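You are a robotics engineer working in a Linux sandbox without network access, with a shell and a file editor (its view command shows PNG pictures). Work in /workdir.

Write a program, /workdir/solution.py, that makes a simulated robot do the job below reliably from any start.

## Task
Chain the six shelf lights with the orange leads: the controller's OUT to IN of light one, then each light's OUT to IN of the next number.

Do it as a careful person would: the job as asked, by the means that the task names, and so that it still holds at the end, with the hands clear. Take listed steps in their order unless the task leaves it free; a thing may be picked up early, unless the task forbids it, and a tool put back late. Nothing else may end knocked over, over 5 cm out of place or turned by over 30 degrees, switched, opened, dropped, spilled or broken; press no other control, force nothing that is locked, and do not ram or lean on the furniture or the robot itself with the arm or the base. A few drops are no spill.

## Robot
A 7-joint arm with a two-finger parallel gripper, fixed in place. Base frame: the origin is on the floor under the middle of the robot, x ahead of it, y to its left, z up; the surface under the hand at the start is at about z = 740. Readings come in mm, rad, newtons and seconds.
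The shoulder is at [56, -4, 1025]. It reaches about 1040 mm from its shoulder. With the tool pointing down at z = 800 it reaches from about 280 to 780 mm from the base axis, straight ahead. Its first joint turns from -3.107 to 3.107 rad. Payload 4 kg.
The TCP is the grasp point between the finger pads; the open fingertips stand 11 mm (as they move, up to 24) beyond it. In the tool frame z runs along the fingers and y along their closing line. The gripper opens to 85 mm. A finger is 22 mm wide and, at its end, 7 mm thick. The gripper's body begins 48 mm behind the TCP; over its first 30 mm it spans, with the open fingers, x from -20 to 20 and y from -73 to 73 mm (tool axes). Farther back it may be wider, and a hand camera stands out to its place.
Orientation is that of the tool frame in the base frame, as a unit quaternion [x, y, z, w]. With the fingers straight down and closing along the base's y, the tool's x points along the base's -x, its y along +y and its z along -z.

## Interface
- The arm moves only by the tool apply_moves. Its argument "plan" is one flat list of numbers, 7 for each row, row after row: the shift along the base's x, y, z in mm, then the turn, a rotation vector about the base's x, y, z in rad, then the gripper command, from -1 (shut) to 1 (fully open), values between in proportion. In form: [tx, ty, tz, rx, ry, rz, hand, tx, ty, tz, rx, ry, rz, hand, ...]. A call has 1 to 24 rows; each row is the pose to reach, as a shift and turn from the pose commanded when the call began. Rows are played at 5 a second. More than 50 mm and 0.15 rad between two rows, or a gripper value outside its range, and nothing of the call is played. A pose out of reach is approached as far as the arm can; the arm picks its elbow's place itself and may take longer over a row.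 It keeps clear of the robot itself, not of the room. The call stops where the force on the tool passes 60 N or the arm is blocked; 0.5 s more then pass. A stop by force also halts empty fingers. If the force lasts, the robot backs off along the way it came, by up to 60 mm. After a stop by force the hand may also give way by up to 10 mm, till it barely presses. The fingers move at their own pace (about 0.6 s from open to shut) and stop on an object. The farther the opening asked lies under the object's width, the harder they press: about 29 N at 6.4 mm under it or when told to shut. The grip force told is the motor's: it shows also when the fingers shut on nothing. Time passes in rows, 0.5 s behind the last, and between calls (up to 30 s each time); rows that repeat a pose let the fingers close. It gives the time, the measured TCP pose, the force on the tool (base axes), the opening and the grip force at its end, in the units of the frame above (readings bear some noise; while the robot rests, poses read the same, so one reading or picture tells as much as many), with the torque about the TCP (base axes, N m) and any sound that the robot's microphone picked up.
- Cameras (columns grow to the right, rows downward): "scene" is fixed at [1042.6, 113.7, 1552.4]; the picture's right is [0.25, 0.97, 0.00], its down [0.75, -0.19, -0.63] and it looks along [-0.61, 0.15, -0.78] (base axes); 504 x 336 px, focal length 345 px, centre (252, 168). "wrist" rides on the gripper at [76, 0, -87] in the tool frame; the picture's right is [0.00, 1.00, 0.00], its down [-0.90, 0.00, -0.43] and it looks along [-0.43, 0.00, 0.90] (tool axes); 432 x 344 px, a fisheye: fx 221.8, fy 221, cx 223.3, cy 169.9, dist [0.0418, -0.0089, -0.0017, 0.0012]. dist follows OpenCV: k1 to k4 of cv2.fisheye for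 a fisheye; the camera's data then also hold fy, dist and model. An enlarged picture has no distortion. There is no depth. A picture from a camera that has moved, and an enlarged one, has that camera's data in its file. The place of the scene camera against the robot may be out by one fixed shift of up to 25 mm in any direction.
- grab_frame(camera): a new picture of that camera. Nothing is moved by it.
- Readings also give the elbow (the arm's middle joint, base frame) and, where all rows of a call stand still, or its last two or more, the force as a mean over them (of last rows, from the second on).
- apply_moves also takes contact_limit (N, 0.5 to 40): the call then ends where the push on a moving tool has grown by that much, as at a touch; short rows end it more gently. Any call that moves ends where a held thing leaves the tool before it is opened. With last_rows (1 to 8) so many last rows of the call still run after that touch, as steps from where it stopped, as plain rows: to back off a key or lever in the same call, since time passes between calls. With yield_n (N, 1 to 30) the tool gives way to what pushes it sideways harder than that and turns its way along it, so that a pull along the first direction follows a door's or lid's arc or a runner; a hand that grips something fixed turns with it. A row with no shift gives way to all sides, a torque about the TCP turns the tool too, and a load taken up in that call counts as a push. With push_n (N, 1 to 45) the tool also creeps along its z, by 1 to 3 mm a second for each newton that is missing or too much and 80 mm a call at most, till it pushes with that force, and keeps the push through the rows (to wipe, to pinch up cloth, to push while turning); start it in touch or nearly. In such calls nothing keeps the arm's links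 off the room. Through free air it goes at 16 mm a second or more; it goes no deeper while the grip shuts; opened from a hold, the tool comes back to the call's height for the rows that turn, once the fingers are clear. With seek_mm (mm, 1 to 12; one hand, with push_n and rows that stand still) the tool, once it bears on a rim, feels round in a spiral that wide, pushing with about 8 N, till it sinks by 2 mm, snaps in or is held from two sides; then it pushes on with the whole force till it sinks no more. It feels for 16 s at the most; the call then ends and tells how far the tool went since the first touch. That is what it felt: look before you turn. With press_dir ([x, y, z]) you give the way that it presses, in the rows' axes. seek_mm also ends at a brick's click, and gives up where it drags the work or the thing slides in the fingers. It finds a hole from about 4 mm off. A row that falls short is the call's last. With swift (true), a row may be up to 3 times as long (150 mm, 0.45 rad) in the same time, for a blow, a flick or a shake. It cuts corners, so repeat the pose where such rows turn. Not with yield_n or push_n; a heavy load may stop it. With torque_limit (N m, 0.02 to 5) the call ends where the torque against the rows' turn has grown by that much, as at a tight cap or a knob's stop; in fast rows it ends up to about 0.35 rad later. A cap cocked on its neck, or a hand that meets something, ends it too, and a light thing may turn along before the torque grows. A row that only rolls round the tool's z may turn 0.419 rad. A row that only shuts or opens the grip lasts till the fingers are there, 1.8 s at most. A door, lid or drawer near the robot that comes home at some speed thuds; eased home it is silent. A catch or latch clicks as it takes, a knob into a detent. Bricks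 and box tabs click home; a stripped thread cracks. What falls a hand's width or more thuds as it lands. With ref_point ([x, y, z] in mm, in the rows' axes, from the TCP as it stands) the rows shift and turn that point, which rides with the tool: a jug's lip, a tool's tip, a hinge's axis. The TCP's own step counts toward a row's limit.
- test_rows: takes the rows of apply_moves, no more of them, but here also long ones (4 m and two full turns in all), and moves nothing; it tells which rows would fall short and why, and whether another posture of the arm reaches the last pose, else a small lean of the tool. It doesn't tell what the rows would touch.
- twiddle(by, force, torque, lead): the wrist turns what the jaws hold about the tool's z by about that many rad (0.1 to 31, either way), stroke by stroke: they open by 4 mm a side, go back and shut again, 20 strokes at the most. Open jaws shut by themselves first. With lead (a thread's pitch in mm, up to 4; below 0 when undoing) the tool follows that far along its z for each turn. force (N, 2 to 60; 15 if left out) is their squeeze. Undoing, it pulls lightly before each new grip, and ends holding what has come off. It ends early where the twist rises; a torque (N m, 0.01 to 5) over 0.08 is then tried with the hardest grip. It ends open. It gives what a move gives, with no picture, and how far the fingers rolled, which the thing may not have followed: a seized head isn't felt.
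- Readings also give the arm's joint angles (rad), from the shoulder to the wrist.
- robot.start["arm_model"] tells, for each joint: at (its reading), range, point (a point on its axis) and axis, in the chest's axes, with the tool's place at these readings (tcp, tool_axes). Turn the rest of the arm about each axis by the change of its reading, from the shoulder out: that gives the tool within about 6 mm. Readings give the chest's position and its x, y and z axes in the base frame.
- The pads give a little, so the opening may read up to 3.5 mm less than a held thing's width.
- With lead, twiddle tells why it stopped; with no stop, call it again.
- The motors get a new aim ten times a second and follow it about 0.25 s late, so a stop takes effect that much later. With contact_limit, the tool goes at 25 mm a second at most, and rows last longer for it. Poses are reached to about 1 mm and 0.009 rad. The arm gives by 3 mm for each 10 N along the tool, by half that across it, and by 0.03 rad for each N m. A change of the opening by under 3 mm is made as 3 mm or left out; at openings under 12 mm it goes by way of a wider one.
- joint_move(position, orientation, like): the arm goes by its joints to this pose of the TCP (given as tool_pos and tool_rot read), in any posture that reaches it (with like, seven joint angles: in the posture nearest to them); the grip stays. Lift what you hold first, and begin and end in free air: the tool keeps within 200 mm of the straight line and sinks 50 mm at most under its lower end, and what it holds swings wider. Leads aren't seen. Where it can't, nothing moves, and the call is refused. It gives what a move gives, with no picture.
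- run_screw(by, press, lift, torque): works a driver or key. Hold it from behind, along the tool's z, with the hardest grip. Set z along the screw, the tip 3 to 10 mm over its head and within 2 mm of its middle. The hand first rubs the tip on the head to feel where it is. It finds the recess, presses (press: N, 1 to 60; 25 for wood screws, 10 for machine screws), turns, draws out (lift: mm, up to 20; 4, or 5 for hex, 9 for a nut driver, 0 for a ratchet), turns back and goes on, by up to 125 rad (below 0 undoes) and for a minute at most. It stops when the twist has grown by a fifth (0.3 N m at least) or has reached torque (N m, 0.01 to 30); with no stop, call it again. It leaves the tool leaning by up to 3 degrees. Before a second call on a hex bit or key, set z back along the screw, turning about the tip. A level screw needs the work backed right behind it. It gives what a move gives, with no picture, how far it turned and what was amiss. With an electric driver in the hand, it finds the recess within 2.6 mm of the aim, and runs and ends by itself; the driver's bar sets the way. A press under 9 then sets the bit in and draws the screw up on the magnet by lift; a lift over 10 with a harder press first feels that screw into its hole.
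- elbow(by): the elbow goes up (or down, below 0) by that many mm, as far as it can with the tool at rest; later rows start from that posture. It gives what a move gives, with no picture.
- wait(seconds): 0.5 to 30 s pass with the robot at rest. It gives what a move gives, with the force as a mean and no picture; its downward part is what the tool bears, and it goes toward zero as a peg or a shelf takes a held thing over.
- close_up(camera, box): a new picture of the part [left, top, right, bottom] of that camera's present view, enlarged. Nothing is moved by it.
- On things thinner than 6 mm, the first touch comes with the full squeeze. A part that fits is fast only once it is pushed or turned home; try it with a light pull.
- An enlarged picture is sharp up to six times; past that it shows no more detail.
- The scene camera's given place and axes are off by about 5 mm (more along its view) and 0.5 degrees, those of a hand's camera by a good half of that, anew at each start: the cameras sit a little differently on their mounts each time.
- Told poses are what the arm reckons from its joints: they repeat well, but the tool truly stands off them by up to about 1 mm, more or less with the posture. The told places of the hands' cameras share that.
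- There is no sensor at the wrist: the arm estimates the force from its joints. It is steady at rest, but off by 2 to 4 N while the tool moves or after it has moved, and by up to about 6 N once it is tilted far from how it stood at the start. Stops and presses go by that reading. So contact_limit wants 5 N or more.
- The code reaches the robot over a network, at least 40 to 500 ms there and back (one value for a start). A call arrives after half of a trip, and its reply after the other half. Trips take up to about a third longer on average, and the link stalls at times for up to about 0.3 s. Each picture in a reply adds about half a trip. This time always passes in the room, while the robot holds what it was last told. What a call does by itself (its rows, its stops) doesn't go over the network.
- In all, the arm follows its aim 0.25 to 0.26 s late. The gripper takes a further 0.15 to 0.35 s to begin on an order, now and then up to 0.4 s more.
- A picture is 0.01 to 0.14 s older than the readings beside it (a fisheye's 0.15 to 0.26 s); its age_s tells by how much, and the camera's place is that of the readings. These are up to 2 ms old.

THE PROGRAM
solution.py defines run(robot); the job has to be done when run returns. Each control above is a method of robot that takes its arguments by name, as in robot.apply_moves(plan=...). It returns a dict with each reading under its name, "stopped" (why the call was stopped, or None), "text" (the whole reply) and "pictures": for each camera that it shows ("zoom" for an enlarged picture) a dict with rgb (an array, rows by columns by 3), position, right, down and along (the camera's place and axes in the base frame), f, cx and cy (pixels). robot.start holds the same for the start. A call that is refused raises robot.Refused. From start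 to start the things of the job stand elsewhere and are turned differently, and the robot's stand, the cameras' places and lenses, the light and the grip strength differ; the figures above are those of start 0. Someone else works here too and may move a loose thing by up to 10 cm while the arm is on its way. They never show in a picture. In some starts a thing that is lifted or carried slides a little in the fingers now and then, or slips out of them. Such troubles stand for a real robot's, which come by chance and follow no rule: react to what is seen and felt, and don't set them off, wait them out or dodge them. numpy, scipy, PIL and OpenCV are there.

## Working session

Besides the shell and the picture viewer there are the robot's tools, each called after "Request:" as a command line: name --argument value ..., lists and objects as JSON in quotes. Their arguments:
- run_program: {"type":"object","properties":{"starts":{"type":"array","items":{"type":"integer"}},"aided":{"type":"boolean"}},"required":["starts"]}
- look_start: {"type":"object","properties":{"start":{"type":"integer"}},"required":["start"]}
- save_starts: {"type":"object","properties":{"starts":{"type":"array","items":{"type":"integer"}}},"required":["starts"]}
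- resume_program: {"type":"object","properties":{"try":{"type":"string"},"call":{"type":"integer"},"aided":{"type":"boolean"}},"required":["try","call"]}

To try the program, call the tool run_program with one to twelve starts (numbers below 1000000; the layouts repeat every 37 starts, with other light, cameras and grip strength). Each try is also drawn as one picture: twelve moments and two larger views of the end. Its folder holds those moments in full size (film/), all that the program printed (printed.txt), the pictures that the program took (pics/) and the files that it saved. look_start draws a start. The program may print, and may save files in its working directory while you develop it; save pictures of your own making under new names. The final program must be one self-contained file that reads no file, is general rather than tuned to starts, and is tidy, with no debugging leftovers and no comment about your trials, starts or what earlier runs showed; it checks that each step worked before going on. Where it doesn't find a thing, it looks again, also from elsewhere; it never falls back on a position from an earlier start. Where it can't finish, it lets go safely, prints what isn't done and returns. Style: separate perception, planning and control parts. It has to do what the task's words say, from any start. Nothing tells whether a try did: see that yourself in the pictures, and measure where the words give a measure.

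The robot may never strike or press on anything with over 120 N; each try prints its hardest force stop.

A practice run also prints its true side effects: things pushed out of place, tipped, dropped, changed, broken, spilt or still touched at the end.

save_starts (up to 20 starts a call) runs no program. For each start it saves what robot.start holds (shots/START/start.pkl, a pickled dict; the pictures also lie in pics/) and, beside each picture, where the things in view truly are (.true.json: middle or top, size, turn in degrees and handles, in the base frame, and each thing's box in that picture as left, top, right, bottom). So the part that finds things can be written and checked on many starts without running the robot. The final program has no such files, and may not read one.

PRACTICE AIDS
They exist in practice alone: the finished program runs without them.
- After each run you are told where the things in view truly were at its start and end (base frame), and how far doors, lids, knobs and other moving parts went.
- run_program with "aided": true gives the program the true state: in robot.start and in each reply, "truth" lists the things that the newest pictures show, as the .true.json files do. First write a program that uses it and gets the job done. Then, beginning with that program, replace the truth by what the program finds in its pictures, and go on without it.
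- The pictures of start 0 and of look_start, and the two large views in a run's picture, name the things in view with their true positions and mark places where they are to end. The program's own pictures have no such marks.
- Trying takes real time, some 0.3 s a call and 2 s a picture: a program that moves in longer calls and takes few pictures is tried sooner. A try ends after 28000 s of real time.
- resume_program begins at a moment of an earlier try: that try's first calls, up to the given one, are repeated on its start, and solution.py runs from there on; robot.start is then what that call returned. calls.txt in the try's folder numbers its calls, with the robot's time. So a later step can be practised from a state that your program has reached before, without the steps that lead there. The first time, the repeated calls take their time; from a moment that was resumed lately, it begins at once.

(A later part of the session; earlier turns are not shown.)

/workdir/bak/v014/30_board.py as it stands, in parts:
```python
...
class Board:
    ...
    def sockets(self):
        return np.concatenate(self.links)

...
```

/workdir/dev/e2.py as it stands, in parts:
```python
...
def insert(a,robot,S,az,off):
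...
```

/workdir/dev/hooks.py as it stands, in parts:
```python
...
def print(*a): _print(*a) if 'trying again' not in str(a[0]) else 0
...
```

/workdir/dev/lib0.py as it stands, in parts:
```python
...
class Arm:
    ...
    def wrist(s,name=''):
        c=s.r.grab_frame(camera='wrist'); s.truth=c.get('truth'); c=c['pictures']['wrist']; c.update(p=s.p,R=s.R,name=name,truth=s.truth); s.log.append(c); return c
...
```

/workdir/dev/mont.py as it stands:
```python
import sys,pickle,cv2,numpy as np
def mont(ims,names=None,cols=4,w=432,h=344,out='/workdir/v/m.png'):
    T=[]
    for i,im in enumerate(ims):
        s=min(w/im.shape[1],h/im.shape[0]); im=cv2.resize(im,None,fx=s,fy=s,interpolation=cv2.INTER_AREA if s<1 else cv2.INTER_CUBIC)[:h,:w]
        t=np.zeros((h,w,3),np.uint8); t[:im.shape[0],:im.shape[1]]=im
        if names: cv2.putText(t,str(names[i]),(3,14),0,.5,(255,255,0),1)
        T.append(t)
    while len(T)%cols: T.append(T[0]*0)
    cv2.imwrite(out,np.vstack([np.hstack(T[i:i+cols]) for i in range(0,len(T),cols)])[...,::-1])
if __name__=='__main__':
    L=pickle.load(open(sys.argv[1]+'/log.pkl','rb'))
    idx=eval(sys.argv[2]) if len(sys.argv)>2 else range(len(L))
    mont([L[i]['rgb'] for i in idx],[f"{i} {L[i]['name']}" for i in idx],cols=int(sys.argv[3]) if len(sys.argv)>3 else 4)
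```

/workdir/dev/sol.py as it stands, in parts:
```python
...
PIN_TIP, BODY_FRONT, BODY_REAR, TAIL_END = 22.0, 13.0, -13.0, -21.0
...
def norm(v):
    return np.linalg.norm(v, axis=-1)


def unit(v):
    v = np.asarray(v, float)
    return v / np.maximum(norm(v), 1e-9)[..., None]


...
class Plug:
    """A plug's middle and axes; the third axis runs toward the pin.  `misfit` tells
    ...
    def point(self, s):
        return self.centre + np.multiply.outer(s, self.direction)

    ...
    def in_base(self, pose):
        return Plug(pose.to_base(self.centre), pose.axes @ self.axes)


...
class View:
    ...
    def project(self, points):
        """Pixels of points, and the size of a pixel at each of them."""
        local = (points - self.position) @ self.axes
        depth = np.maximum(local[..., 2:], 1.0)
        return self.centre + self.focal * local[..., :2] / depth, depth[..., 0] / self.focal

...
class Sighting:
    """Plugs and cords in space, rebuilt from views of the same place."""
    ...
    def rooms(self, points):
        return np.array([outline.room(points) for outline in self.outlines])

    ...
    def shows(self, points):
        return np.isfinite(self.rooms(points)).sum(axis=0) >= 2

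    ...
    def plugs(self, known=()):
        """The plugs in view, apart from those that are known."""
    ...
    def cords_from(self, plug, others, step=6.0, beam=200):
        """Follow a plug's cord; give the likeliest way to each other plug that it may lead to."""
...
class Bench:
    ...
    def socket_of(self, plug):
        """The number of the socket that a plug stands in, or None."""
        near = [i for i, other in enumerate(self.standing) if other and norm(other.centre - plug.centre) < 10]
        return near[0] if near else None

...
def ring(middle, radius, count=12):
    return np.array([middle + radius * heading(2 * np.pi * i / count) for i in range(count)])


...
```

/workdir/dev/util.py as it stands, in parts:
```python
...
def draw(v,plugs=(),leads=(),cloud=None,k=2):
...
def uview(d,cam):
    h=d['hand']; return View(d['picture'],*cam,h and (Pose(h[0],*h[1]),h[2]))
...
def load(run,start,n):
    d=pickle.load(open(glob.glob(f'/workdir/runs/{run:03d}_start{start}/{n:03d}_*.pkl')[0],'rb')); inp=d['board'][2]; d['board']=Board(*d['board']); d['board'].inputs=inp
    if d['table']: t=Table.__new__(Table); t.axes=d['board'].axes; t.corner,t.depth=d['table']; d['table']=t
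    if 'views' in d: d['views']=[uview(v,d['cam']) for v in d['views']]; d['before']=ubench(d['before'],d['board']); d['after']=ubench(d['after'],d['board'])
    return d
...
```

View /workdir/v/m.png

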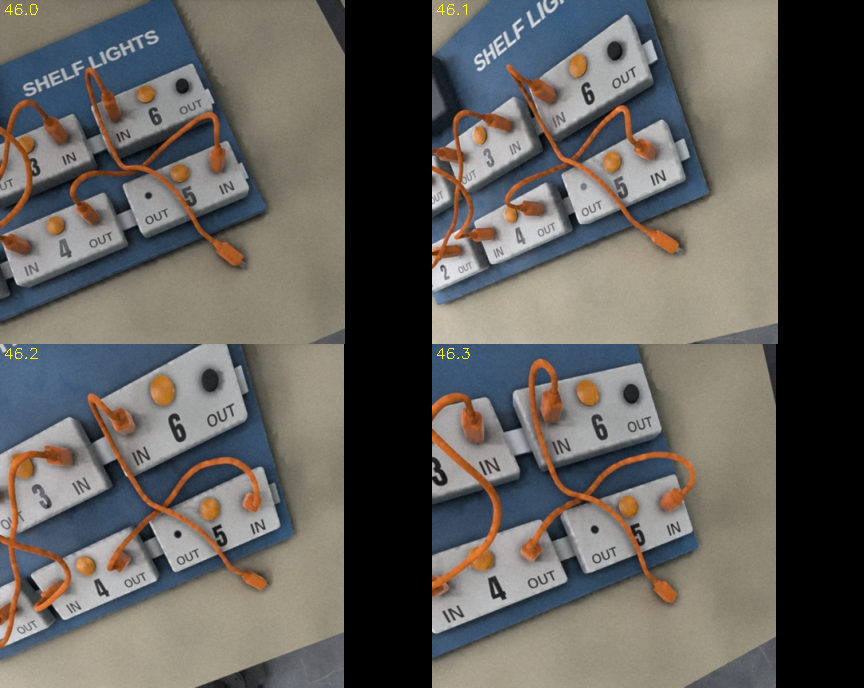

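```bash
cd /workdir && cat > dev/t25.py <<'E'
from util import *
r,s=int(sys.argv[1]),int(sys.argv[2]); ims=[];names=[]
Sighting.WORST_DOUBT=150
for n in map(int,sys.argv[3:]):
    d=load(r,s,n); S=Sighting(d['views'],d['board']); B=d['after']
    an=[p for i,p in enumerate(B.standing) if p and i//2 not in B.arches]
    pl=an+B.free_plugs
    L=[l for p in pl for l in S.cords_from(p,pl)]
    for k in B.arches: L+=S.cords_from(B.standing[2*k],[B.standing[2*k+1]])
    for l in L:
        R=S.rooms(l.cord); lack=np.nan_to_num(np.clip(1.6-R,0,5),nan=1.0); w=unit(np.diff(l.cord,axis=0)); bend=5*(norm(np.diff(w,axis=0))**2).sum()
        print(n,[B.socket_of(p) for p in l.plugs],f'doubt {l.doubt:.0f} lack {0.5*(lack**2).mean(0).sum():.0f} nan {0.5*np.isnan(R).mean(0).sum():.0f} bend {bend:.0f} len {6*(len(l.cord)-1)+norm(l.cord[-1]-l.plugs[1].point(TAIL_END)):.0f} shown {S.shows(l.cord).mean():.2f}', np.nanmean(R,axis=1))
    for i,v in enumerate(d['views']): ims.append(draw(v,pl,L,k=1.5)); names.append(f'{n}.{i}')
mont(ims[:6],names[:6],2 if len(ims)<5 else 3)
E
python3 dev/t25.py 18 3711 46 47 73 81 82
```

```text
46 [None, 11] doubt 34 lack 6 nan 0 bend 13 len 269 shown 1.00 [2.  1.7 1.8 1.6]
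46 [8, 9] doubt 33 lack 7 nan 0 bend 15 len 272 shown 1.00 [1.7 1.5 1.9 2. ]
47 [None, 11] doubt 73 lack 1 nan 0 bend 5 len 240 shown 1.00 [1.9 2.1 2.  1.9 1.9]
47 [4, 5] doubt 64 lack 8 nan 1 bend 11 len 251 shown 1.00 [1.5 1.8 1.8 1.5 1.4]
47 [6, 7] doubt 9 lack 1 nan 0 bend 6 len 243 shown 1.00 [2.  2.3 2.1 1.9 2.4]
47 [8, 9] doubt 28 lack 8 nan 0 bend 15 len 260 shown 1.00 [1.9 1.5 1.8 1.8 1.9]
73 [11, None] doubt 45 lack 1 nan 0 bend 4 len 209 shown 1.00 [1.6 2.1 2.  2.3]
73 [6, 7] doubt 12 lack 3 nan 2 bend 7 len 243 shown 1.00 [2.4 1.8 2.1 1.9]
73 [8, 9] doubt 10 lack 1 nan 0 bend 7 len 249 shown 1.00 [1.8 2.  1.8 1.8]
82 [11, None] doubt 39 lack 3 nan 0 bend 11 len 241 shown 1.00 [1.9 1.8 1.7 1.8 2.2]
82 [0, 1] doubt 22 lack 10 nan 7 bend 11 len 254 shown 1.00 [1.9 1.5 nan 1.6 2.1]
82 [2, 3] doubt 16 lack 10 nan 9 bend 6 len 246 shown 0.88 [1.9 1.7 1.8 1.5 1.9]
82 [6, 7] doubt 9 lack 1 nan 0 bend 7 len 246 shown 1.00 [1.9 1.7 1.8 1.6 1.9]
82 [8, 9] doubt 8 lack 1 nan 0 bend 6 len 247 shown 1.00 [1.6 1.7 1.7 2.1 1.8]/workdir/dev/t25.py:12: RuntimeWarning: Mean of empty slice
  print(n,[B.socket_of(p) for p in l.plugs],f'doubt {l.doubt:.0f} lack {0.5*(lack**2).mean(0).sum():.0f} nan {0.5*np.isnan(R).mean(0).sum():.0f} bend {bend:.0f} len {6*(len(l.cord)-1)+norm(l.cord[-1]-l.plugs[1].point(TAIL_END)):.0f} shown {S.shows(l.cord).mean():.2f}', np.nanmean(R,axis=1))
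```

View /workdir/v/m.png

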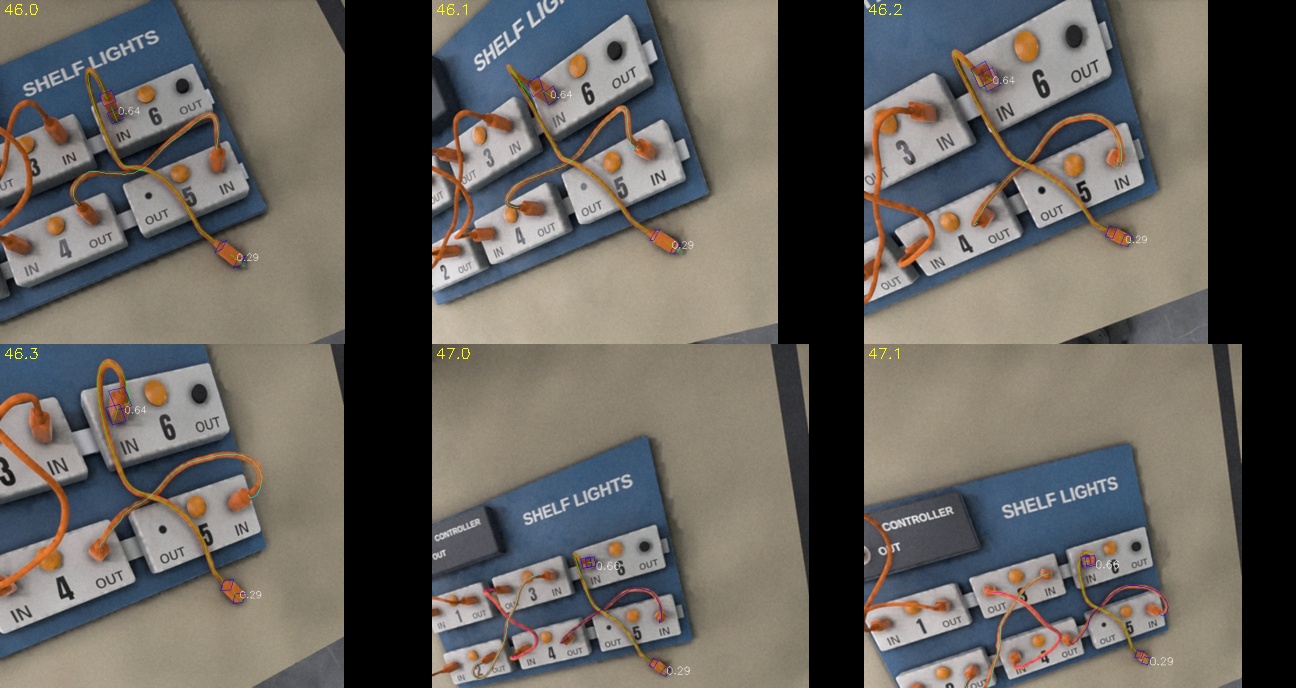

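```bash
cd /workdir && cat > dev/lg.sh <<'E'
#!/bin/bash
# lg.sh run start from to
awk -F'[][]' -v a=$3 -v b=$4 '$2>=a && $2<=b' /workdir/runs/$(printf %03d $1)_start$2/log.txt | grep -v 'test: would\|joint_move {}' | sed -E 's/ (0-1|2-3|4-5|6-7):[0-9]+//g; s/apply_moves //; s/true None //; s/ +/ /g' | cut -c1-${W:-170} | head -${N:-90}
E
chmod +x dev/lg.sh; grep BOARD runs/018_start3703/log.txt | head -12; dev/lg.sh 18 3703 800 1800
```

```text
[59] BOARD MOVED [-0.   0.4  0. ] -0.02
[207] BOARD MOVED [-0.1 -0.3  0. ] 0.03
[532] BOARD MOVED [-0.2  4.6  0. ] -1.03
[619] BOARD MOVED [0.2 0.1 0. ] 0.09
[701] BOARD MOVED [-0.1 -0.4  0. ] 0.01
[1163] BOARD MOVED [-64.9 -30.3   0. ] -12.86
[1197] BOARD MOVED [-0.2 -0.1  0. ] 0.04
[1324] BOARD MOVED [4.5 5.4 0. ] 0.89
[1371] BOARD MOVED [-0.  -0.8  0. ] 0.02
[1548] BOARD MOVED [ 0.2 -0.1  0. ] -0.03
[1686] BOARD MOVED [ 18.8 -46.    0. ] 5.84
[1747] BOARD MOVED [0.6 0.7 0. ] 0.27
[822] aim 37 [-1.2 2.9 -0.1] -
[842] held 38 [ 3. 0. 25.1] -42 gap 12.1
[847] {'contact_limit': 24.0} [610.4, 241.6, 816.3] F [-3.0, -2.8, 0.7] gap 12.1 ["stopped in row 14
[865] {'push_n': 18, 'seek_mm': 8} [612.1, 240.0, 813.3] F [2.4, -0.5, 8.3] gap 12.1 ['the tool went since the first touch: [5.6, -2.6, -4.1]']
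[865] FAIL the plug does not find its socket (array([612.1, 240. , 813.3]), 12.1)
[900] look 39 5 xxxxxxxxxx.. (500,-183,9)-(418,-22,6):13 8-9:11 strays []
[900] plan open 10.14 grip [ 500 -183 9] pitch -1 c 1.73 slant -68 az 12 roll 0 -> 10 az -22 aside 0 spot ([434, 118], -56)
[921] aim 40 [ 0.6 0.6 -0. ] -
[943] held 41 [-2.8 0. 20.9] -68 gap 16.7
[948] {'contact_limit': 24.0} [609.1, 242.7, 804.8] F [0.6, -0.2, 3.3] gap 12.1 ["stopped in row 17
[954] {'contact_limit': 38.0} [617.5, 246.4, 791.5] F [0.3, -1.4, 5.1] gap 12.1 ["stopped in row 24
[969] look 42 4 xxxxxxxxxx.. 8-9:11 strays [(390, 38, 6), (248, 28, 72)]
[989] look 43 3 xxxxxxxxxx.. 8-9:11 strays [(390, 38, 6), (248, 28, 72)]
[1001] look 44 4 xxxxxxxxxx.. 8-9:13 strays [(389, 38, 6)]
[1014] look 45 3 xxxxxxxxxx.. 8-9:13 strays [(389, 38, 6)]
[1027] look 46 4 xxxxxxxxxx.. 8-9:13 strays [(389, 38, 6)]
[1027] plan open 8.88 grip [389 38 6] pitch 15 c 2.1 slant -68 az 74 roll 0 -> 10 az -34 aside 0 spot ([434, 118], -56)
[1049] aim 47 [ 0.1 -1.2 0. ] -
[1072] held 48 [-2.6 0. 23.1] -68 gap 12.1
[1077] {'contact_limit': 24.0} [602.1, 244.1, 809.4] F [1.6, -1.1, 4.2] gap 12.1 ["stopped in row 13
[1083] {'push_n': 18, 'seek_mm': 8} [602.1, 244.4, 796.7] F [3.5, 0.0, 3.2] gap 12.1 ['the tool went since the first touch: [-1.0, 0.4, -12.7]', 'heard: snap', 'stopped i
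[1098] look 49 4 xxxxxxxxxxx. (291,155,23)-10:17 8-9:13 strays []
[1098] plan relay 10.29 grip [291 155 23] pitch -2 c 1.43 slant -108 az -66 roll 15 -> None az -105 aside 0 spot ([163, -134], 132)
[1113] aim 50 [-0. -0.6 -0. ] -
[1128] FAIL the plug's way is blocked (array([463.9, 231.2, 785.1]), 12.4)
[1163] BOARD MOVED [-64.9 -30.3 0. ] -12.86
[1163] look 51 5 xxxxxxxxxxx. 8-9:13 strays []
[1197] BOARD MOVED [-0.2 -0.1 0. ] 0.04
[1197] look 52 5 xxxxxxxxxxx. 10-(263,118,16):25 8-9:18 strays []
[1197] plan open 6.78 grip [261 -1 50] pitch 87 c 0.71 slant 35 az -105 roll -1 -> 11 az -151 aside 0 spot ([307, 295], -13)
[1226] aim 53 [ 2.5 1.3 -0. ] -
[1237] {} [562.2, 225.8, 1101.7] F [-2.3, -0.3, -1.7] gap 12.1 ['heard: pop, pop, pop']
[1251] held 54 [ 0.7 0. 20.3] 35 gap 12.1
[1255] {'contact_limit': 24.0} [604.6, 254.2, 817.2] F [-1.9, -0.4, 0.1] gap 12.1 ["stopped in row 12
[1273] {'push_n': 18, 'seek_mm': 8} [608.4, 256.5, 817.2] F [-5.4, 1.6, 7.0] gap 12.1 ['the tool went since the first touch: [4.8, 3.8, -0.1]']
[1273] FAIL the plug does not find its socket (array([608.4, 256.5, 817.2]), 12.1)
[1324] BOARD MOVED [4.5 5.4 0. ] 0.89
[1324] look 55 5 xxxxxxxx..x. strays [(234, 28, 22)]
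[1371] BOARD MOVED [-0. -0.8 0. ] 0.02
[1371] look 56 5 xxxxxxxx..x. (269,41,26)-(273,13,43):13 strays [(234, 29, 22)]
[1371] plan open 6.5 grip [269 41 26] pitch 52 c 2.25 slant 30 az -7 roll -9 -> 9 az 127 aside 0 spot ([449, 174], -34)
[1393] aim 57 [-1.3 -1.2 -0. ] -
[1420] held 58 [ 0.6 -0. 19.7] 30 gap 12.1
[1424] {'contact_limit': 24.0} [572.0, 162.1, 814.7] F [-0.1, -3.3, -0.9] gap 12.1 ["stopped in row 11
[1443] {'push_n': 18, 'seek_mm': 8} [579.4, 156.8, 812.2] F [3.8, 1.3, 4.0] gap 12.1 ['the tool went since the first touch: [7.9, -4.8, -2.5]']
[1447] {'contact_limit': 38.0} [581.9, 156.1, 802.7] F [-3.6, -1.5, 4.4] gap 12.1 ["stopped in row 19
[1465] look 59 4 xxxxxxxx.xx. 9-(402,138,9):12 strays [(234, 29, 22), (234, 29, 22)]
[1465] plan press 0.11 grip [334 0 53] pitch 79 c 0.11 slant 35 az 107 roll 3 -> 9 az 107 aside [] spot None
[1480] aim 60 [ 2.3 -1.8 0. ] -
[1486] held 61 [ 0.5 -0. 21.2] 35 gap 12.1
[1489] {'contact_limit': 24.0} [577.6, 162.3, 811.8] F [-0.4, -2.0, 0.8] gap 12.1 ["stopped in row 11
[1494] {'contact_limit': 38.0} [578.1, 161.2, 803.0] F [0.4, -3.0, 3.3] gap 12.1 ['heard: snap', "stopped in row 19
[1511] look 62 4 xxxxxxxx.xx. (233,29,22)-10:27 strays []
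[1548] BOARD MOVED [ 0.2 -0.1 0. ] -0.03
[1548] look 63 5 xxxxxxxx.xx. (400,135,9)-9:14 strays [(233, 27, 25)]
[1548] plan close 1.93 grip [400 135 9] pitch -4 c 0.23 slant 42 az 61 roll 0 -> 8 az 153 aside 0 spot None
[1564] aim 64 [ 3.9 -0.3 -0. ] -
[1580] held 65 [-1. 0. 22.4] 42 gap 12.1
[1584] {'contact_limit': 24.0} [492.0, 265.3, 814.7] F [1.4, -2.0, 2.4] gap 12.1 ["stopped in row 10
[1593] {'push_n': 18, 'seek_mm': 8} [489.1, 261.4, 809.3] F [1.3, -1.4, 2.4] gap 12.1 ['the tool went since the first touch: [-3.0, -2.7, -6.0]', 'stopped in row 3: it sa
[1596] {'contact_limit': 38.0} [491.8, 262.3, 801.4] F [1.2, -1.2, 2.3] gap 12.1 ['heard: snap', "stopped in row 16
[1615] look 66 4 xxxxxxxxxxx. 8-9:13 (232,29,21)-10:29 strays []
[1631] look 67 4 xxxxxxxxxxx. (232,29,22)-10:23 8-9:13 strays []
[1631] plan press 4.19 grip [258 -2 44] pitch 77 c 4.19 slant 42 az -26 roll 0 -> 10 az -26 aside [] spot None
[1643] aim 68 [-5. -0.8 0. ] -
[1650] held 69 [-1.9 0. 23.3] 42 gap 16.7
[1653] {'contact_limit': 24.0} [546.5, 217.7, 803.0] F [-3.0, 0.1, 0.6] gap 12.1 ["stopped in row 11
[1656] {'contact_limit': 38.0} [546.7, 217.7, 803.0] F [-1.7, -0.5, 3.3] gap 12.1 ["stopped in row 14
[1663] {} [590.6, 207.4, 1016.5] F [-0.1, -0.6, 0.6] gap 84.9 ['heard: thud, thud']
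[1686] BOARD MOVED [ 18.8 -46. 0. ] 5.84
[1686] look 70 4 xxxxxxxxxx.. (236,44,23)-(229,30,34):19 8-9:13 strays []
[1713] look 71 5 xxxxxxxxxx.. 8-9:12 strays []
[1747] BOARD MOVED [0.6 0.7 0. ] 0.27
[1747] look 72 5 xxxxxxxxxx.. 8-9:12 strays []
[1779] BOARD MOVED [-0. -0.3 0. ] -0.04
[1779] look 73 5 xxxxxxxxxx.. 8-9:12 strays []
```

```bash
cd /workdir && W=150 dev/lg.sh 18 3703 0 822 | grep -v look; python3 - <<'E'
import sys; sys.path.insert(0,'dev')
from util import *
ims=[];names=[]
for n in (36,37,38,39,41,42,49,51,52):
    d=load(18,3703,n)
    v=d['views'][1].picture if 'views' in d else (d.get('view') or d.get('wrist'))['picture']
    ims.append(v['rgb']); names.append(str(n))
mont(ims,names,3)
E
```

```text
[59] BOARD MOVED [-0. 0.4 0. ] -0.02
[89] plan open 5.47 grip [-107 134 6] pitch 0 c 0.56 slant 30 az -3 roll 0 -> 1 az -83 aside 0 spot ([-153, -54], 133)
[106] aim 4 [ 1.1 -2.2 -0. ] -
[126] held 5 [-5.5 -0. 23.5] 30 gap 12.1
[132] {'contact_limit': 24.0} [512.2, 479.1, 809.5] F [0.8, -0.6, 0.6] gap 12.1 ['heard: snap', "stopped in row 18
[148] plan close 6.21 grip [-152 -34 8] pitch 2 c 1.73 slant -60 az -7 roll 0 -> 0 az -71 aside 0 spot None
[158] aim 7 [ 0.9 1. -0.1] -
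[174] held 8 [-0.2 -0. 24.6] -60 gap 12.1
[180] {'contact_limit': 24.0} [537.5, 549.8, 801.5] F [2.5, -3.0, 4.8] gap 12.1 ['heard: snap', "stopped in row 20
[207] BOARD MOVED [-0.1 -0.3 0. ] 0.03
[207] plan open 4.28 grip [ 52 -86 6] pitch 0 c 0.52 slant -42 az -91 roll 0 -> 2 az 79 aside 0 spot ([-104, -25], 123)
[225] aim 10 [ 2.2 0.4 -0.1] -
[248] held 11 [ 3.1 -0. 24.6] -42 gap 12.1
[254] {'contact_limit': 24.0} [561.9, 423.6, 810.3] F [-0.7, 0.5, 1.7] gap 12.1 ["stopped in row 16
[258] {'contact_limit': 38.0} [561.7, 423.6, 802.7] F [-1.3, -0.8, 2.7] gap 12.1 ['heard: snap', "stopped in row 22
[273] plan close 0.82 grip [-105 -36 10] pitch 11 c 0.55 slant -52 az -31 roll 0 -> 3 az -22 aside 0 spot None
[284] aim 13 [0.2 0.8 0. ] -
[298] held 14 [-1. -0. 23.4] -52 gap 12.1
[303] {'contact_limit': 24.0} [420.4, 414.7, 805.1] F [2.9, -2.3, 1.5] gap 12.1 ['heard: snap', "stopped in row 16
[317] plan open 5.75 grip [ -1 -138 6] pitch 0 c 0.49 slant 35 az 82 roll 0 -> 4 az -66 aside 0 spot ([-104, -115], 123)
[337] aim 16 [ 3.2 -0.1 -0. ] -
[360] held 17 [-5.1 0. 24. ] 35 gap 12.1
[365] {'contact_limit': 24.0} [505.8, 368.0, 807.2] F [0.3, -0.7, 1.3] gap 12.1 ['heard: snap', "stopped in row 17
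[380] plan close 3.56 grip [ -97 -153 8] pitch 2 c 0.84 slant -52 az -41 roll 0 -> 5 az 56 aside 0 spot None
[392] aim 19 [ 1.4 1.1 -0. ] -
[409] held 20 [ 1.6 -0. 25.1] -52 gap 12.1
[415] {'contact_limit': 24.0} [650.5, 328.4, 805.6] F [-1.8, -0.6, 3.7] gap 12.1 ['heard: snap', "stopped in row 17
[447] plan open 8.31 grip [ 86 -106 6] pitch 0 c 0.52 slant -42 az -103 roll 0 -> 6 az -82 aside 1 spot ([213, -103], -157)
[476] aim 23 [ 2. 1.1 -0.1] -
[496] held 24 [ 3.8 -0. 25.8] -42 gap 12.1
[501] {'contact_limit': 24.0} [575.4, 410.9, 807.7] F [1.7, -2.1, 0.5] gap 12.1 ["stopped in row 17
[506] {'contact_limit': 38.0} [575.7, 410.4, 803.0] F [0.5, -2.6, 3.0] gap 12.1 ['heard: snap', "stopped in row 19
[532] BOARD MOVED [-0.2 4.6 0. ] -1.03
[532] plan close 1.6 grip [216 -76 11] pitch 18 c 0.23 slant -42 az -16 roll 0 -> 7 az 26 aside 22 spot None
[547] aim 26 [-0.1 -0.2 -0. ] -
[562] held 27 [ 1.5 -0. 23.5] -42 gap 16.7
[568] {'contact_limit': 24.0} [525.7, 322.7, 803.8] F [-2.6, 1.0, 0.8] gap 16.7 ['heard: snap', "stopped in row 17
[619] BOARD MOVED [0.2 0.1 0. ] 0.09
[619] plan open 7.75 grip [493 262 6] pitch 0 c 0.49 slant 35 az -13 roll 0 -> 9 az -172 aside 0 spot ([423, 189], -26)
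[640] aim 30 [ 2.2 -0.7 0. ] -
[665] held 31 [-4.6 0. 23.7] 35 gap 12.1
[671] {'contact_limit': 24.0} [666.0, 184.5, 808.1] F [-0.9, -0.5, 3.1] gap 12.1 ['heard: snap', "stopped in row 18
[701] BOARD MOVED [-0.1 -0.4 0. ] 0.01
[701] plan close 3.05 grip [410 186 9] pitch 5 c 0.19 slant 35 az -64 roll 0 -> 8 az 139 aside 0 spot None
[714] aim 33 [-0.6 -0.3 0. ] -
[735] held 34 [-2.8 -0. 22.5] 35 gap 12.4
[738] {'contact_limit': 24.0} [565.3, 286.8, 816.8] F [-3.8, -3.3, 0.8] gap 12.1 ["stopped in row 9
[746] {'push_n': 18, 'seek_mm': 8} [561.1, 284.4, 809.5] F [1.2, -0.9, 1.3] gap 12.1 ['the tool went since the first touch: [-4.3, -2.2, -5.9]', 'stop
[750] {'contact_limit': 38.0} [564.4, 284.5, 802.0] F [-2.7, -1.1, 3.3] gap 12.1 ['heard: snap', "stopped in row 18
[797] plan open 9.11 grip [ 495 -150 6] pitch 0 c 0.52 slant -42 az 53 roll 0 -> 10 az -22 aside 0 spot ([434, 118], -56)
[822] aim 37 [-1.2 2.9 -0.1] -
```

View /workdir/v/m.png

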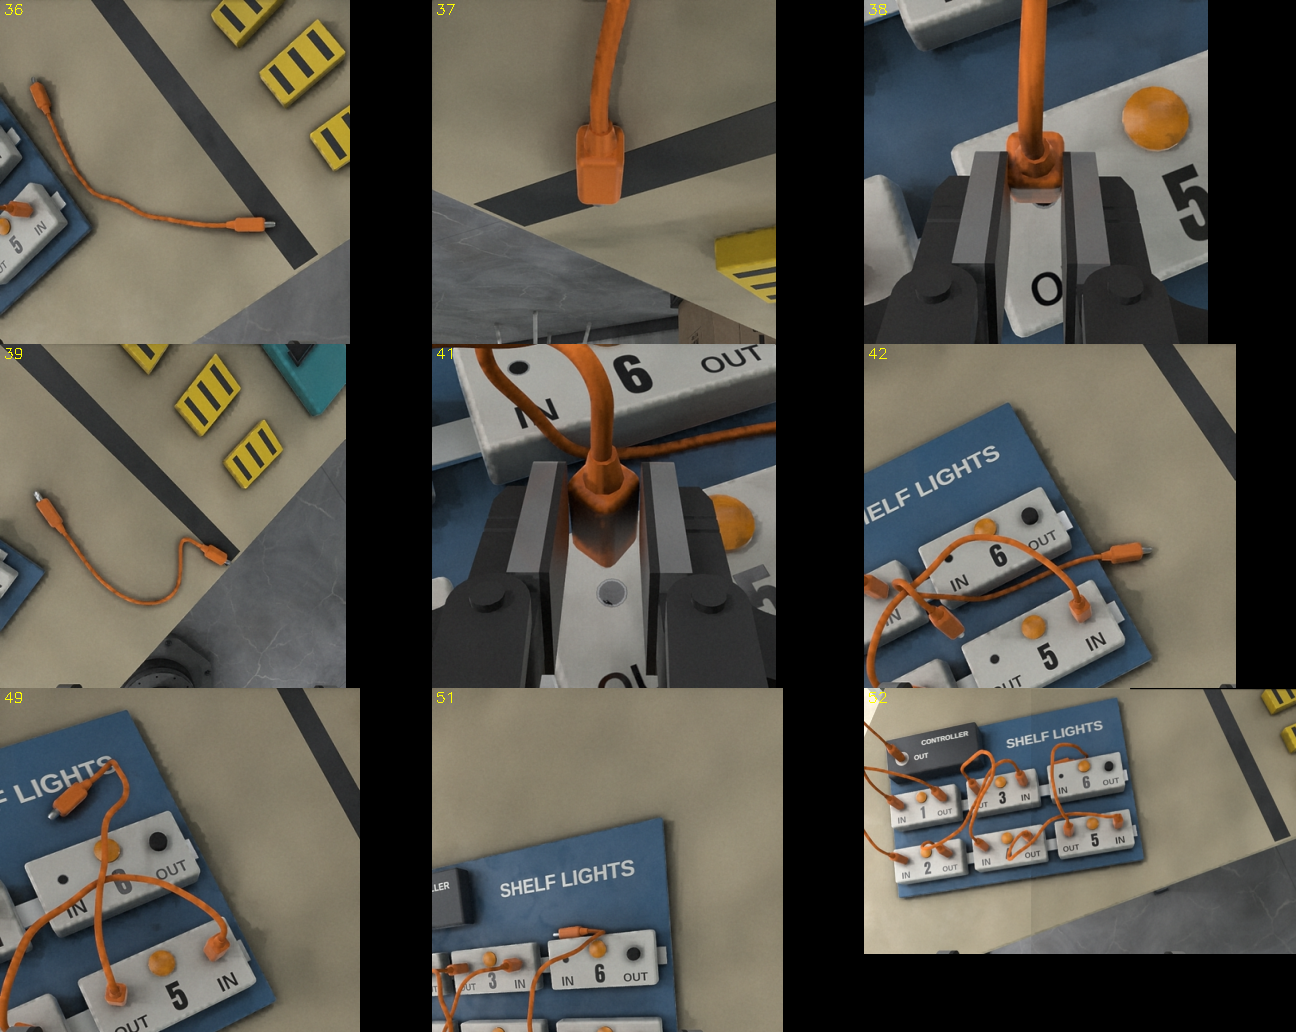

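```bash
cd /workdir && W=190 dev/lg.sh 18 3704 60 720; python3 - <<'E'
import sys; sys.path.insert(0,'dev')
from util import *
ims=[];names=[]
for f in sorted(glob.glob('runs/018_start3704/0*.pkl'))[5:30]:
    n=int(f.split('/')[-1][:3]); d=load(18,3704,n)
    if 'views' in d: continue
    v=(d.get('view') or d.get('wrist'))['picture']
    ims.append(v['rgb']); names.append(str(n))
mont(ims[:12],names[:12],4)
E
```

```text
[66] look 2 3 ............ (417,-142,9)-(417,145,6):1 (493,-49,10)-(440,233,6):1 (-73,-131,6)-(-81,156,6):1 (-17,-112,9)-(265,-114,7):6 strays [(315, -80, 9), (18, -152, 9), (28, -82, 9)]
[82] look 3 3 ............ (271,-114,6)-(-16,-112,6):1 (306,-166,6)-(19,-152,6):1 (417,-142,9)-(417,145,6):1 (493,-49,10)-(440,233,6):1 (-73,-131,6)-(-81,156,6):1 strays [(29, -82, 6), (315,
[98] look 4 3 ............ (271,-113,6)-(-16,-111,6):1 (306,-166,6)-(19,-152,6):1 (29,-82,6)-(316,-81,6):1 (417,-142,9)-(417,145,6):1 (493,-49,10)-(440,233,6):1 (-73,-131,6)-(-81,156,6):1 st
[98] plan open 4.39 grip [ -73 -131 6] pitch 0 c 0.62 slant -42 az 3 roll 0 -> 1 az 104 aside 0 spot ([-120, -82], -215)
[122] aim 5 [-0.2 -0.8 0. ] -
[144] held 6 [ 3.4 0. 24.8] -42 gap 12.1
[150] {'contact_limit': 24.0} [443.4, 482.5, 807.4] F [-2.7, -0.9, -1.0] gap 12.1 ["stopped in row 15
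[155] {'contact_limit': 38.0} [443.4, 482.4, 804.0] F [-4.2, 0.8, 0.6] gap 12.1 ['heard: snap', "stopped in row 18
[174] look 7 4 .x.......... (-127,-48,9)-1:6 (271,-113,6)-(-16,-111,6):1 (306,-166,6)-(19,-152,6):1 (29,-82,6)-(316,-81,6):1 (417,-142,9)-(417,145,6):1 (493,-49,10)-(440,233,6):1 strays []
[174] plan close 5.23 grip [-127 -48 9] pitch 4 c 0.68 slant -52 az 5 roll 0 -> 0 az -65 aside 0 spot None
[186] aim 8 [ 1. 1.7 -0.1] -
[204] held 9 [-0.4 -0. 22.3] -52 gap 12.1
[209] {'contact_limit': 24.0} [472.4, 549.4, 809.9] F [-1.9, -2.2, 1.9] gap 12.1 ["stopped in row 14
[228] {'push_n': 18, 'seek_mm': 8} [471.7, 548.7, 809.9] F [-6.5, 0.6, 9.8] gap 12.1 ['the tool went since the first touch: [-1.5, -0.3, -0.5]']
[228] FAIL the plug does not find its socket (array([471.7, 548.7, 809.9]), 12.1)
[235] {} [390.6, 505.7, 952.1] F [-0.8, 2.9, -1.0] gap 20.7 ['heard: thud']
[252] look 10 5 .x.......... (-113,134,15)-1:6 (271,-113,6)-(-16,-111,6):1 (306,-166,6)-(19,-152,6):1 (29,-82,6)-(316,-81,6):1 (417,-142,9)-(417,145,6):1 (493,-49,10)-(440,233,6):1 strays []
[252] plan close 2.03 grip [-113 134 15] pitch 31 c 0.51 slant 35 az -30 roll -13 -> 0 az -89 aside 0 spot None
[265] aim 11 [ 0.5 0.7 -0. ] -
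[272] FAIL the fingers did not close on the plug's body (array([369.3, 605.9, 771.4]), 2.4)
[294] look 12 5 .x.......... (-65,161,11)-1:7 (271,-113,6)-(-16,-111,6):1 (306,-166,6)-(19,-152,6):1 (29,-82,6)-(316,-81,6):1 (417,-142,9)-(417,145,6):1 (493,-49,10)-(440,233,6):1 strays []
[294] plan close 2.07 grip [-65 161 11] pitch -6 c 0.19 slant 35 az -49 roll 0 -> 0 az -113 aside 0 spot None
[305] aim 13 [ 0.6 -1.3 0. ] -
[322] held 14 [-2.7 -0. 22.8] 35 gap 12.1
[328] {'contact_limit': 24.0} [496.8, 529.3, 818.3] F [-1.1, 0.3, -0.6] gap 12.4 ["stopped in row 13
[346] {'push_n': 18, 'seek_mm': 8} [496.9, 520.7, 814.8] F [2.7, 0.6, 6.0] gap 12.4 ['the tool went since the first touch: [1.3, -7.5, -3.8]']
[346] FAIL the plug does not find its socket (array([496.9, 520.7, 814.8]), 12.4)
[379] look 15 5 .x.......... 1-(-69,156,11):10 (271,-113,6)-(-16,-111,6):1 (306,-166,6)-(19,-152,6):1 (29,-82,6)-(316,-81,6):1 (417,-142,9)-(417,145,6):1 (493,-49,10)-(440,233,6):1 strays []
[379] plan close 2.0 grip [-69 156 11] pitch -3 c 0.52 slant -42 az 119 roll 0 -> 0 az 91 aside 0 spot None
[393] aim 16 [-2.8 1.9 -0.1] -
[410] held 17 [ 2.8 0. 25. ] -42 gap 12.1
[412] {'contact_limit': 8} [504.1, 528.7, 825.0] F [-1.1, 1.6, 1.5] gap 12.1 ["stopped in row 3
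[416] {'contact_limit': 24.0} [517.0, 526.4, 817.5] F [-0.5, 0.4, -2.0] gap 12.8 ["stopped in row 19
[427] {'push_n': 18, 'seek_mm': 8} [498.1, 544.9, 822.2] F [-0.3, 0.4, -1.8] gap 0.0 ['the tool went since the first touch: [-9.0, 14.6, -1.3]', 'stopped in row 3: the held thing left the to
[427] FAIL the plug does not find its socket (array([498.1, 544.9, 822.2]), 0.0)
[448] look 18 5 .x.......... 1-(-53,177,15):11 (271,-113,6)-(-16,-111,6):1 (306,-166,6)-(19,-152,6):1 (29,-82,6)-(316,-81,6):1 (417,-142,9)-(417,145,6):1 (493,-49,10)-(440,233,6):1 strays []
[448] plan close 5.09 grip [-53 177 15] pitch -17 c 3.71 slant -60 az 114 roll 0 -> 0 az 79 aside 0 spot None
[464] aim 19 [-3.2 2.8 -0.2] -
[480] held 20 [-3.8 0. 19.4] -60 gap 12.1
[485] {'contact_limit': 24.0} [498.5, 530.5, 815.4] F [-0.3, 0.5, 3.4] gap 12.1 ["stopped in row 12
[500] {'push_n': 18, 'seek_mm': 8} [503.2, 527.2, 812.8] F [-1.3, -1.3, 0.3] gap 12.1 ['the tool went since the first touch: [5.3, -3.5, -2.8]', 'stopped in row 3: it sank and bears again, o
[500] FAIL the plug does not find its socket (array([503.2, 527.2, 812.8]), 12.1)
[536] look 21 5 .x.......... 1-(-52,178,15):11 (271,-113,6)-(-16,-111,6):1 (306,-166,6)-(19,-152,6):1 (29,-82,6)-(316,-81,6):1 (417,-142,9)-(417,145,6):1 (493,-49,10)-(440,233,6):1 strays []
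[536] plan close 5.3 grip [-52 178 15] pitch -9 c 3.85 slant 58 az -61 roll 15 -> 0 az -101 aside 0 spot None
[548] aim 22 [ 1.5 -0.1 -0. ] -
[565] held 23 [ 1. -0. 21.8] 58 gap 12.4
[570] {'contact_limit': 24.0} [500.7, 526.8, 810.8] F [-1.0, -0.7, 1.1] gap 12.4 ["stopped in row 12
[585] {'push_n': 18, 'seek_mm': 8} [502.9, 520.9, 804.9] F [0.4, 1.8, -1.7] gap 12.1 ['the tool went since the first touch: [4.2, -7.6, -6.3]', 'stopped in row 3: it sank and bears again, or
[590] {'contact_limit': 38.0} [504.6, 520.7, 802.9] F [-1.9, -1.7, 0.1] gap 12.1 ["stopped in row 19
[610] look 24 4 xx.......... 1-0:12 (271,-113,6)-(-16,-111,6):1 (306,-166,6)-(19,-152,6):1 (29,-82,6)-(316,-81,6):1 (417,-142,9)-(417,145,6):1 (493,-49,10)-(440,233,6):1 strays []
[610] plan press 0.1 grip [ 9 170 54] pitch 86 c 0.1 slant 35 az -99 roll -3 -> 0 az -99 aside [] spot None
[624] aim 25 [-0.7 0.2 -0. ] -
[631] held 26 [ 0.7 0. 21.3] 35 gap 12.1
[635] {'contact_limit': 24.0} [498.8, 533.3, 808.7] F [-0.7, 0.2, 2.1] gap 12.1 ["stopped in row 12
[639] {'contact_limit': 38.0} [498.3, 533.5, 804.9] F [-1.2, -0.3, 1.3] gap 12.1 ["stopped in row 18
[661] look 27 4 xx.......... (271,-113,6)-(-16,-111,6):1 (306,-166,6)-(19,-152,6):1 (29,-82,6)-(316,-81,6):1 (417,-142,9)-(417,145,6):1 (493,-49,10)-(440,233,6):1 strays []
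[661] plan press 0.13 grip [ 9 171 52] pitch 86 c 0.13 slant -42 az 82 roll 2 -> 0 az 82 aside [] spot None
[671] aim 28 [-0.7 0.3 -0. ] -
[678] held 29 [-2.1 -0. 20.7] -42 gap 12.1
[682] {'contact_limit': 24.0} [498.5, 532.9, 805.7] F [-2.2, -1.4, 1.0] gap 12.1 ['heard: snap', "stopped in row 12
[700] look 30 4 xx.......... (271,-113,6)-(-16,-111,6):1 (306,-166,6)-(19,-152,6):1 (29,-82,6)-(316,-81,6):1 (417,-142,9)-(417,145,6):1 (493,-49,10)-(440,233,6):1 strays []
[700] plan open 2.67 grip [ -16 -111 6] pitch 0 c 0.49 slant 35 az 90 roll 0 -> 2 az -70 aside 0 spot ([-100, -31], 125)
[719] aim 31 [-2.2 0.5 -0. ] -
```

View /workdir/v/m.png

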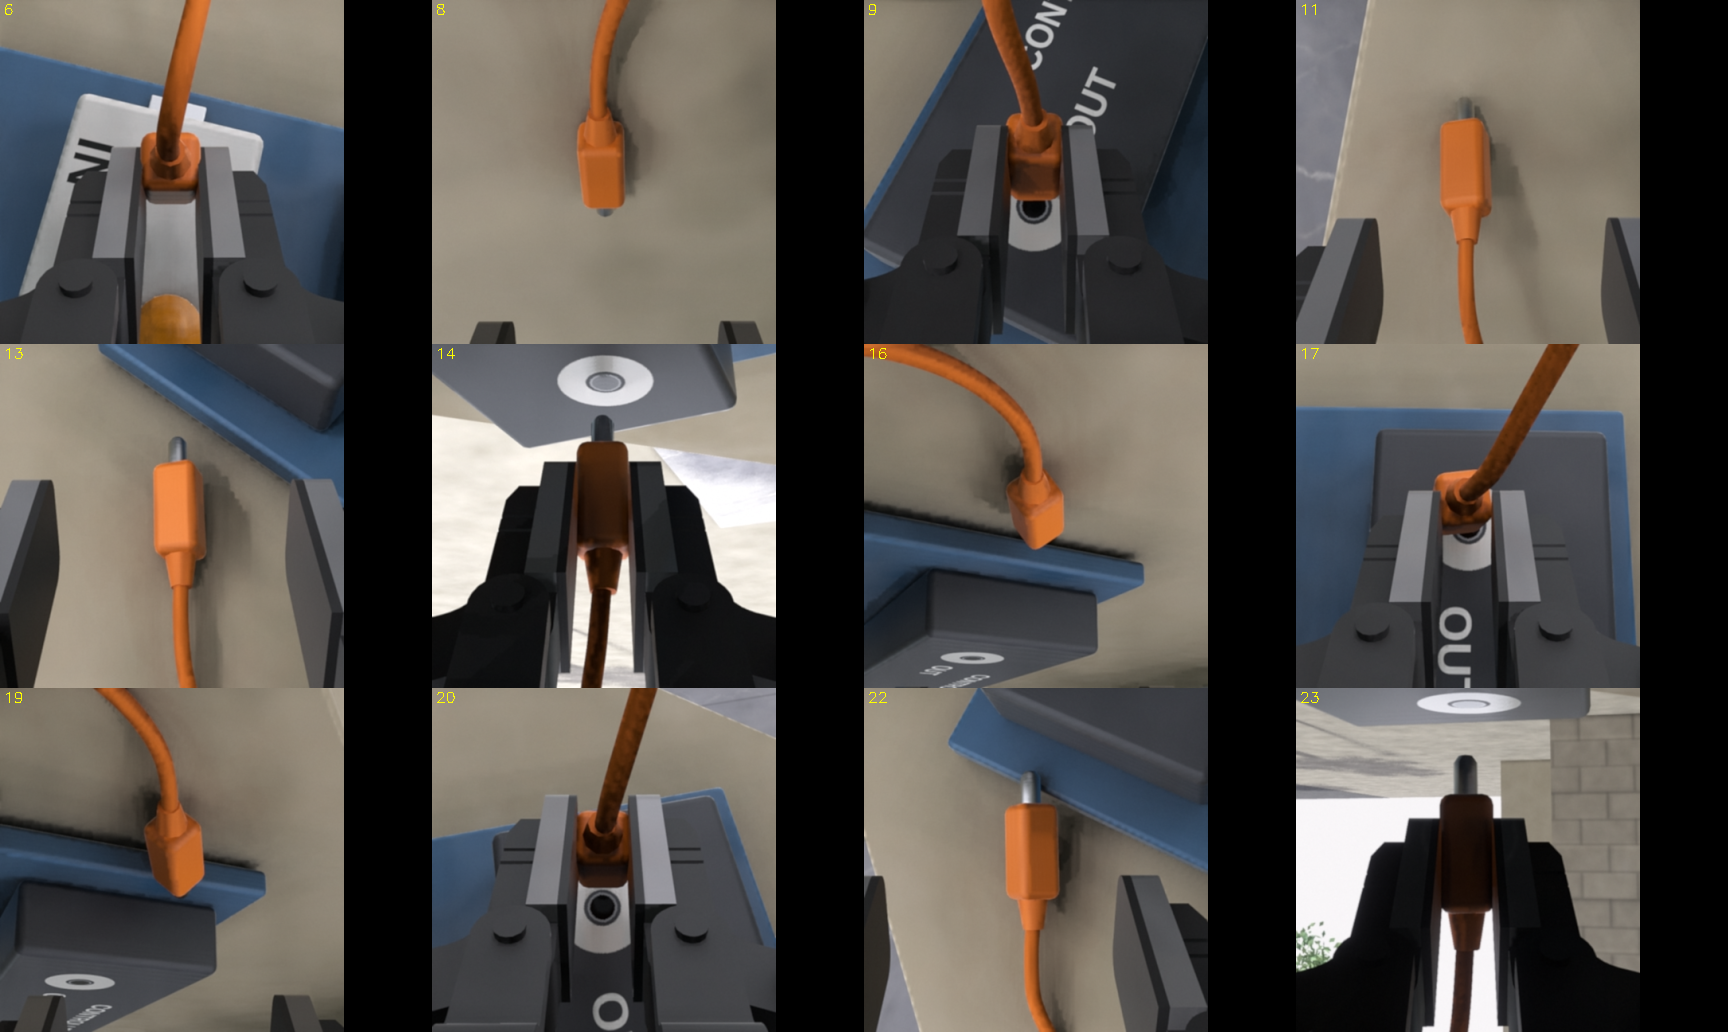

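```bash
cd /workdir && cat > dev/t26.py <<'E'
from util import *
for f in sorted(glob.glob('runs/01[478]_start*')):
    r,s=int(f[5:8]),int(f.split('start')[1]); d=load(r,s,1); b=d['board']; m=d['cam'][0]
    S=Sighting(d['views'],b); P=S.plugs()
    w=json.load(open(sorted(glob.glob(f+'/pics/*wrist.json'))[0]))
    print(r,s,f'top {b.top:.1f}','mount',m[:3],m[3:]*1000,'plug z',np.sort([p.centre[2]-746 for p in P]),w['f'],w['cx'],w['cy'])
E
python3 dev/t26.py
```

```text
14 0 top 776.3 mount [ 1.4 -0.9 -1.2] [1.  6.7 1.5] plug z [0.2 0.4 1.4 1.5 1.5] 221.8 223.3 169.9
14 1 top 776.3 mount [-3.  -1.3 -1. ] [0.4 1.6 1.8] plug z [-1.2 -1.2 -1.  -0.2 -0.2  0. ] 221.8 223.3 169.9
14 11 top 776.4 mount [ 0.4  3.1 -2.4] [3.4 0.7 1.4] plug z [-1.4 -0.5 -0.4 -0.3  0.1  0.5  0.7  1.8] 221.8 223.3 169.9
14 2 top 776.9 mount [ 2.4 -2.1  1.1] [ 2.1 -2.4 -1.7] plug z [-4.3 -0.9  0.1  1.1  2.4  2.5] 221.8 223.3 169.9
14 3 top 778.5 mount [ 1.  -1.5 -0.8] [1.4 1.5 0.4] plug z [0.1 0.2 0.5 1.  1.7 1.9] 221.8 223.3 169.9
14 7 top 777.2 mount [ 0.5 -0.4 -0.5] [-1.3 -1.4 -1.1] plug z [-1.   0.6  1.   1.5  1.7] 221.8 223.3 169.9
14 8 top 776.9 mount [ 1.4 -0.4 -3.2] [ 3.6  4.  -2.4] plug z [0.2 1.4 2.  2.2 3.1 3.1] 221.8 223.3 169.9
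14 9 top 777.1 mount [-1.8  2.9 -0.8] [-2.  -0.3 -4.7] plug z [-0.5 -0.3 -0.2 -0.1  0.4  0.7  1.8] 221.8 223.3 169.9
17 10 top 777.1 mount [3.3 1.  0.6] [-1.1  1.7 -0.7] plug z [-1.3 -1.1 -0.3  1.2  1.3  1.7] 221.8 223.3 169.9
17 38 top 776.1 mount [1.9 0.3 3.1] [ 1.7  0.2 -3.4] plug z [-0.1  0.1  0.4  0.4  0.5  0.5] 221.8 223.3 169.9
17 39 top 777.0 mount [-2.6  0.2 -0.8] [ 2.5  5.8 -0.3] plug z [-1.3 -0.4  0.8  0.9  1.7  2. ] 221.8 223.3 169.9
17 4 top 776.6 mount [-1.8 -0.2  1.4] [ 0.3  1.7 -0.9] plug z [-2.9  0.5  0.6  1.4  1.8  1.8] 221.8 223.3 169.9
17 44 top 776.5 mount [ 0.   2.9 -0.4] [-2.8 -0.4  0.7] plug z [0.  0.8 2.  2.2 2.5] 221.8 223.3 169.9
17 45 top 776.5 mount [1.2 0.3 1.7] [-1.8  2.7  0.2] plug z [0.5 1.2 1.7 1.9 2.3 3.2] 221.8 223.3 169.9
17 46 top 776.6 mount [1.7 0.8 2.9] [-3.8  0.9  1.9] plug z [-0.7 -0.6  0.1  0.5  0.6  0.7  4.9] 221.8 223.3 169.9
17 48 top 775.7 mount [-1.5  1.1  8.5] [-7.5 -0.5  0.7] plug z [-2.3 -2.1 -2.1 -1.8 -0.9 -0.6 -0.5  1.8] 221.8 223.3 169.9
17 5 top 777.1 mount [3.1 1.5 1.4] [ 0.3  3.2 -4.5] plug z [-0.2 -0.1  0.1  0.1  0.3  0.7] 221.8 223.3 169.9
17 6 top 776.4 mount [ 0.7 -2.   0.3] [-0.4  6.3  2.3] plug z [-1.7  0.3  0.3  1.2  2.   2.9  3.1] 221.8 223.3 169.9
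18 3700 top 776.8 mount [ 3.3  2.  -4.3] [ 0.6  1.2 -0.8] plug z [-3.3 -1.6 -1.  -0.5 -0.5 -0.4] 221.8 223.3 169.9
18 3701 top 776.0 mount [ 0.1  1.5 -1.3] [-4.1 -3.8 -3.8] plug z [-0.3 -0.2 -0.   0.5  0.7  0.8] 221.8 223.3 169.9
18 3702 top 776.3 mount [-1.1 -1.2 -2.6] [ 0.4 -0.2 -2.6] plug z [-0.5  0.3  0.9  1.9  2.6  3.1] 221.8 223.3 169.9
18 3703 top 778.0 mount [ 2.6  2.9 -1.7] [ -1.5   4.7 -10.2] plug z [-0.2 -0.1  1.1  2.1  2.2  2.3] 221.8 223.3 169.9
18 3704 top 775.2 mount [ 1.8 -0.5 -2.7] [ 1.4 -0.1  5.4] plug z [-1.4 -0.1  0.8  1.7  1.8  2. ] 221.8 223.3 169.9
18 3705 top 776.1 mount [-0.7  0.4  5.9] [-4.3  6.3  0.2] plug z [-1.2 -1.1 -0.9 -0.2  0.1  0.2] 221.8 223.3 169.9
18 3706 top 776.5 mount [-0.4 -1.5  1.8] [-1.1 -4.5  2.4] plug z [-4.4 -2.7 -1.6 -0.1  0.1  0.4  2.2] 221.8 223.3 169.9
18 3707 top 776.1 mount [-1.9  0.5 -3. ] [3.2 4.4 2.3] plug z [-1.2  0.1  0.2  0.9  1.3] 221.8 223.3 169.9
18 3708 top 776.6 mount [ 0.8 -2.5 -4.5] [1.9 1.7 1.5] plug z [-0.3 -0.1  0.7  0.7  2.2  2.2] 221.8 223.3 169.9
18 3709 top 776.5 mount [ 1.5 -0.9 -3.9] [ 1.8  1.2 -1.8] plug z [-0.8 -0.5 -0.5  0.4  0.7  1.   3.9] 221.8 223.3 169.9
18 3710 top 776.7 mount [-1.   1.1 -1.3] [ 0.2  3.4 -2.5] plug z [-0.5 -0.4  0.1  0.2  1.1  1.5] 221.8 223.3 169.9
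18 3711 top 775.6 mount [ 2.2 -2.4 -0.6] [ 6.4 -1.4 -4.2] plug z [-0.6 -0.5 -0.5 -0.   0.8  1.   1.4] 221.8 223.3 169.9
```

```bash
cd /workdir && cat > dev/t27.py <<'E'
from util import *
def heldv(r,s,n):
    d=load(r,s,n); v=uview(d['wrist'],d['cam']); pose=v.hand[0]; p=Plug(*d['held']).in_base(pose); b=d['board']
    so=b.sockets[norm(b.sockets-p.point(PIN_TIP)).argmin()]; return d,v,pose,p,so
if __name__=='__main__':
  ims=[];names=[]
  for a in sys.argv[1:]:
    r,s,n=map(int,a.split(',')); d,v,pose,p,so=heldv(r,s,n); im=draw(v,[p],k=1)
    cv2.polylines(im,[np.rint(v.project(ring(so,4.5,24))[0]).astype(np.int32)],True,(255,0,255)); ims.append(im); names.append(a)
  mont(ims,names,4)
E
python3 dev/t27.py 18,3704,9 18,3704,14 18,3704,17 18,3704,20 18,3704,23 18,3703,38 18,3703,34 18,3703,48
```

```text
(no output)
```

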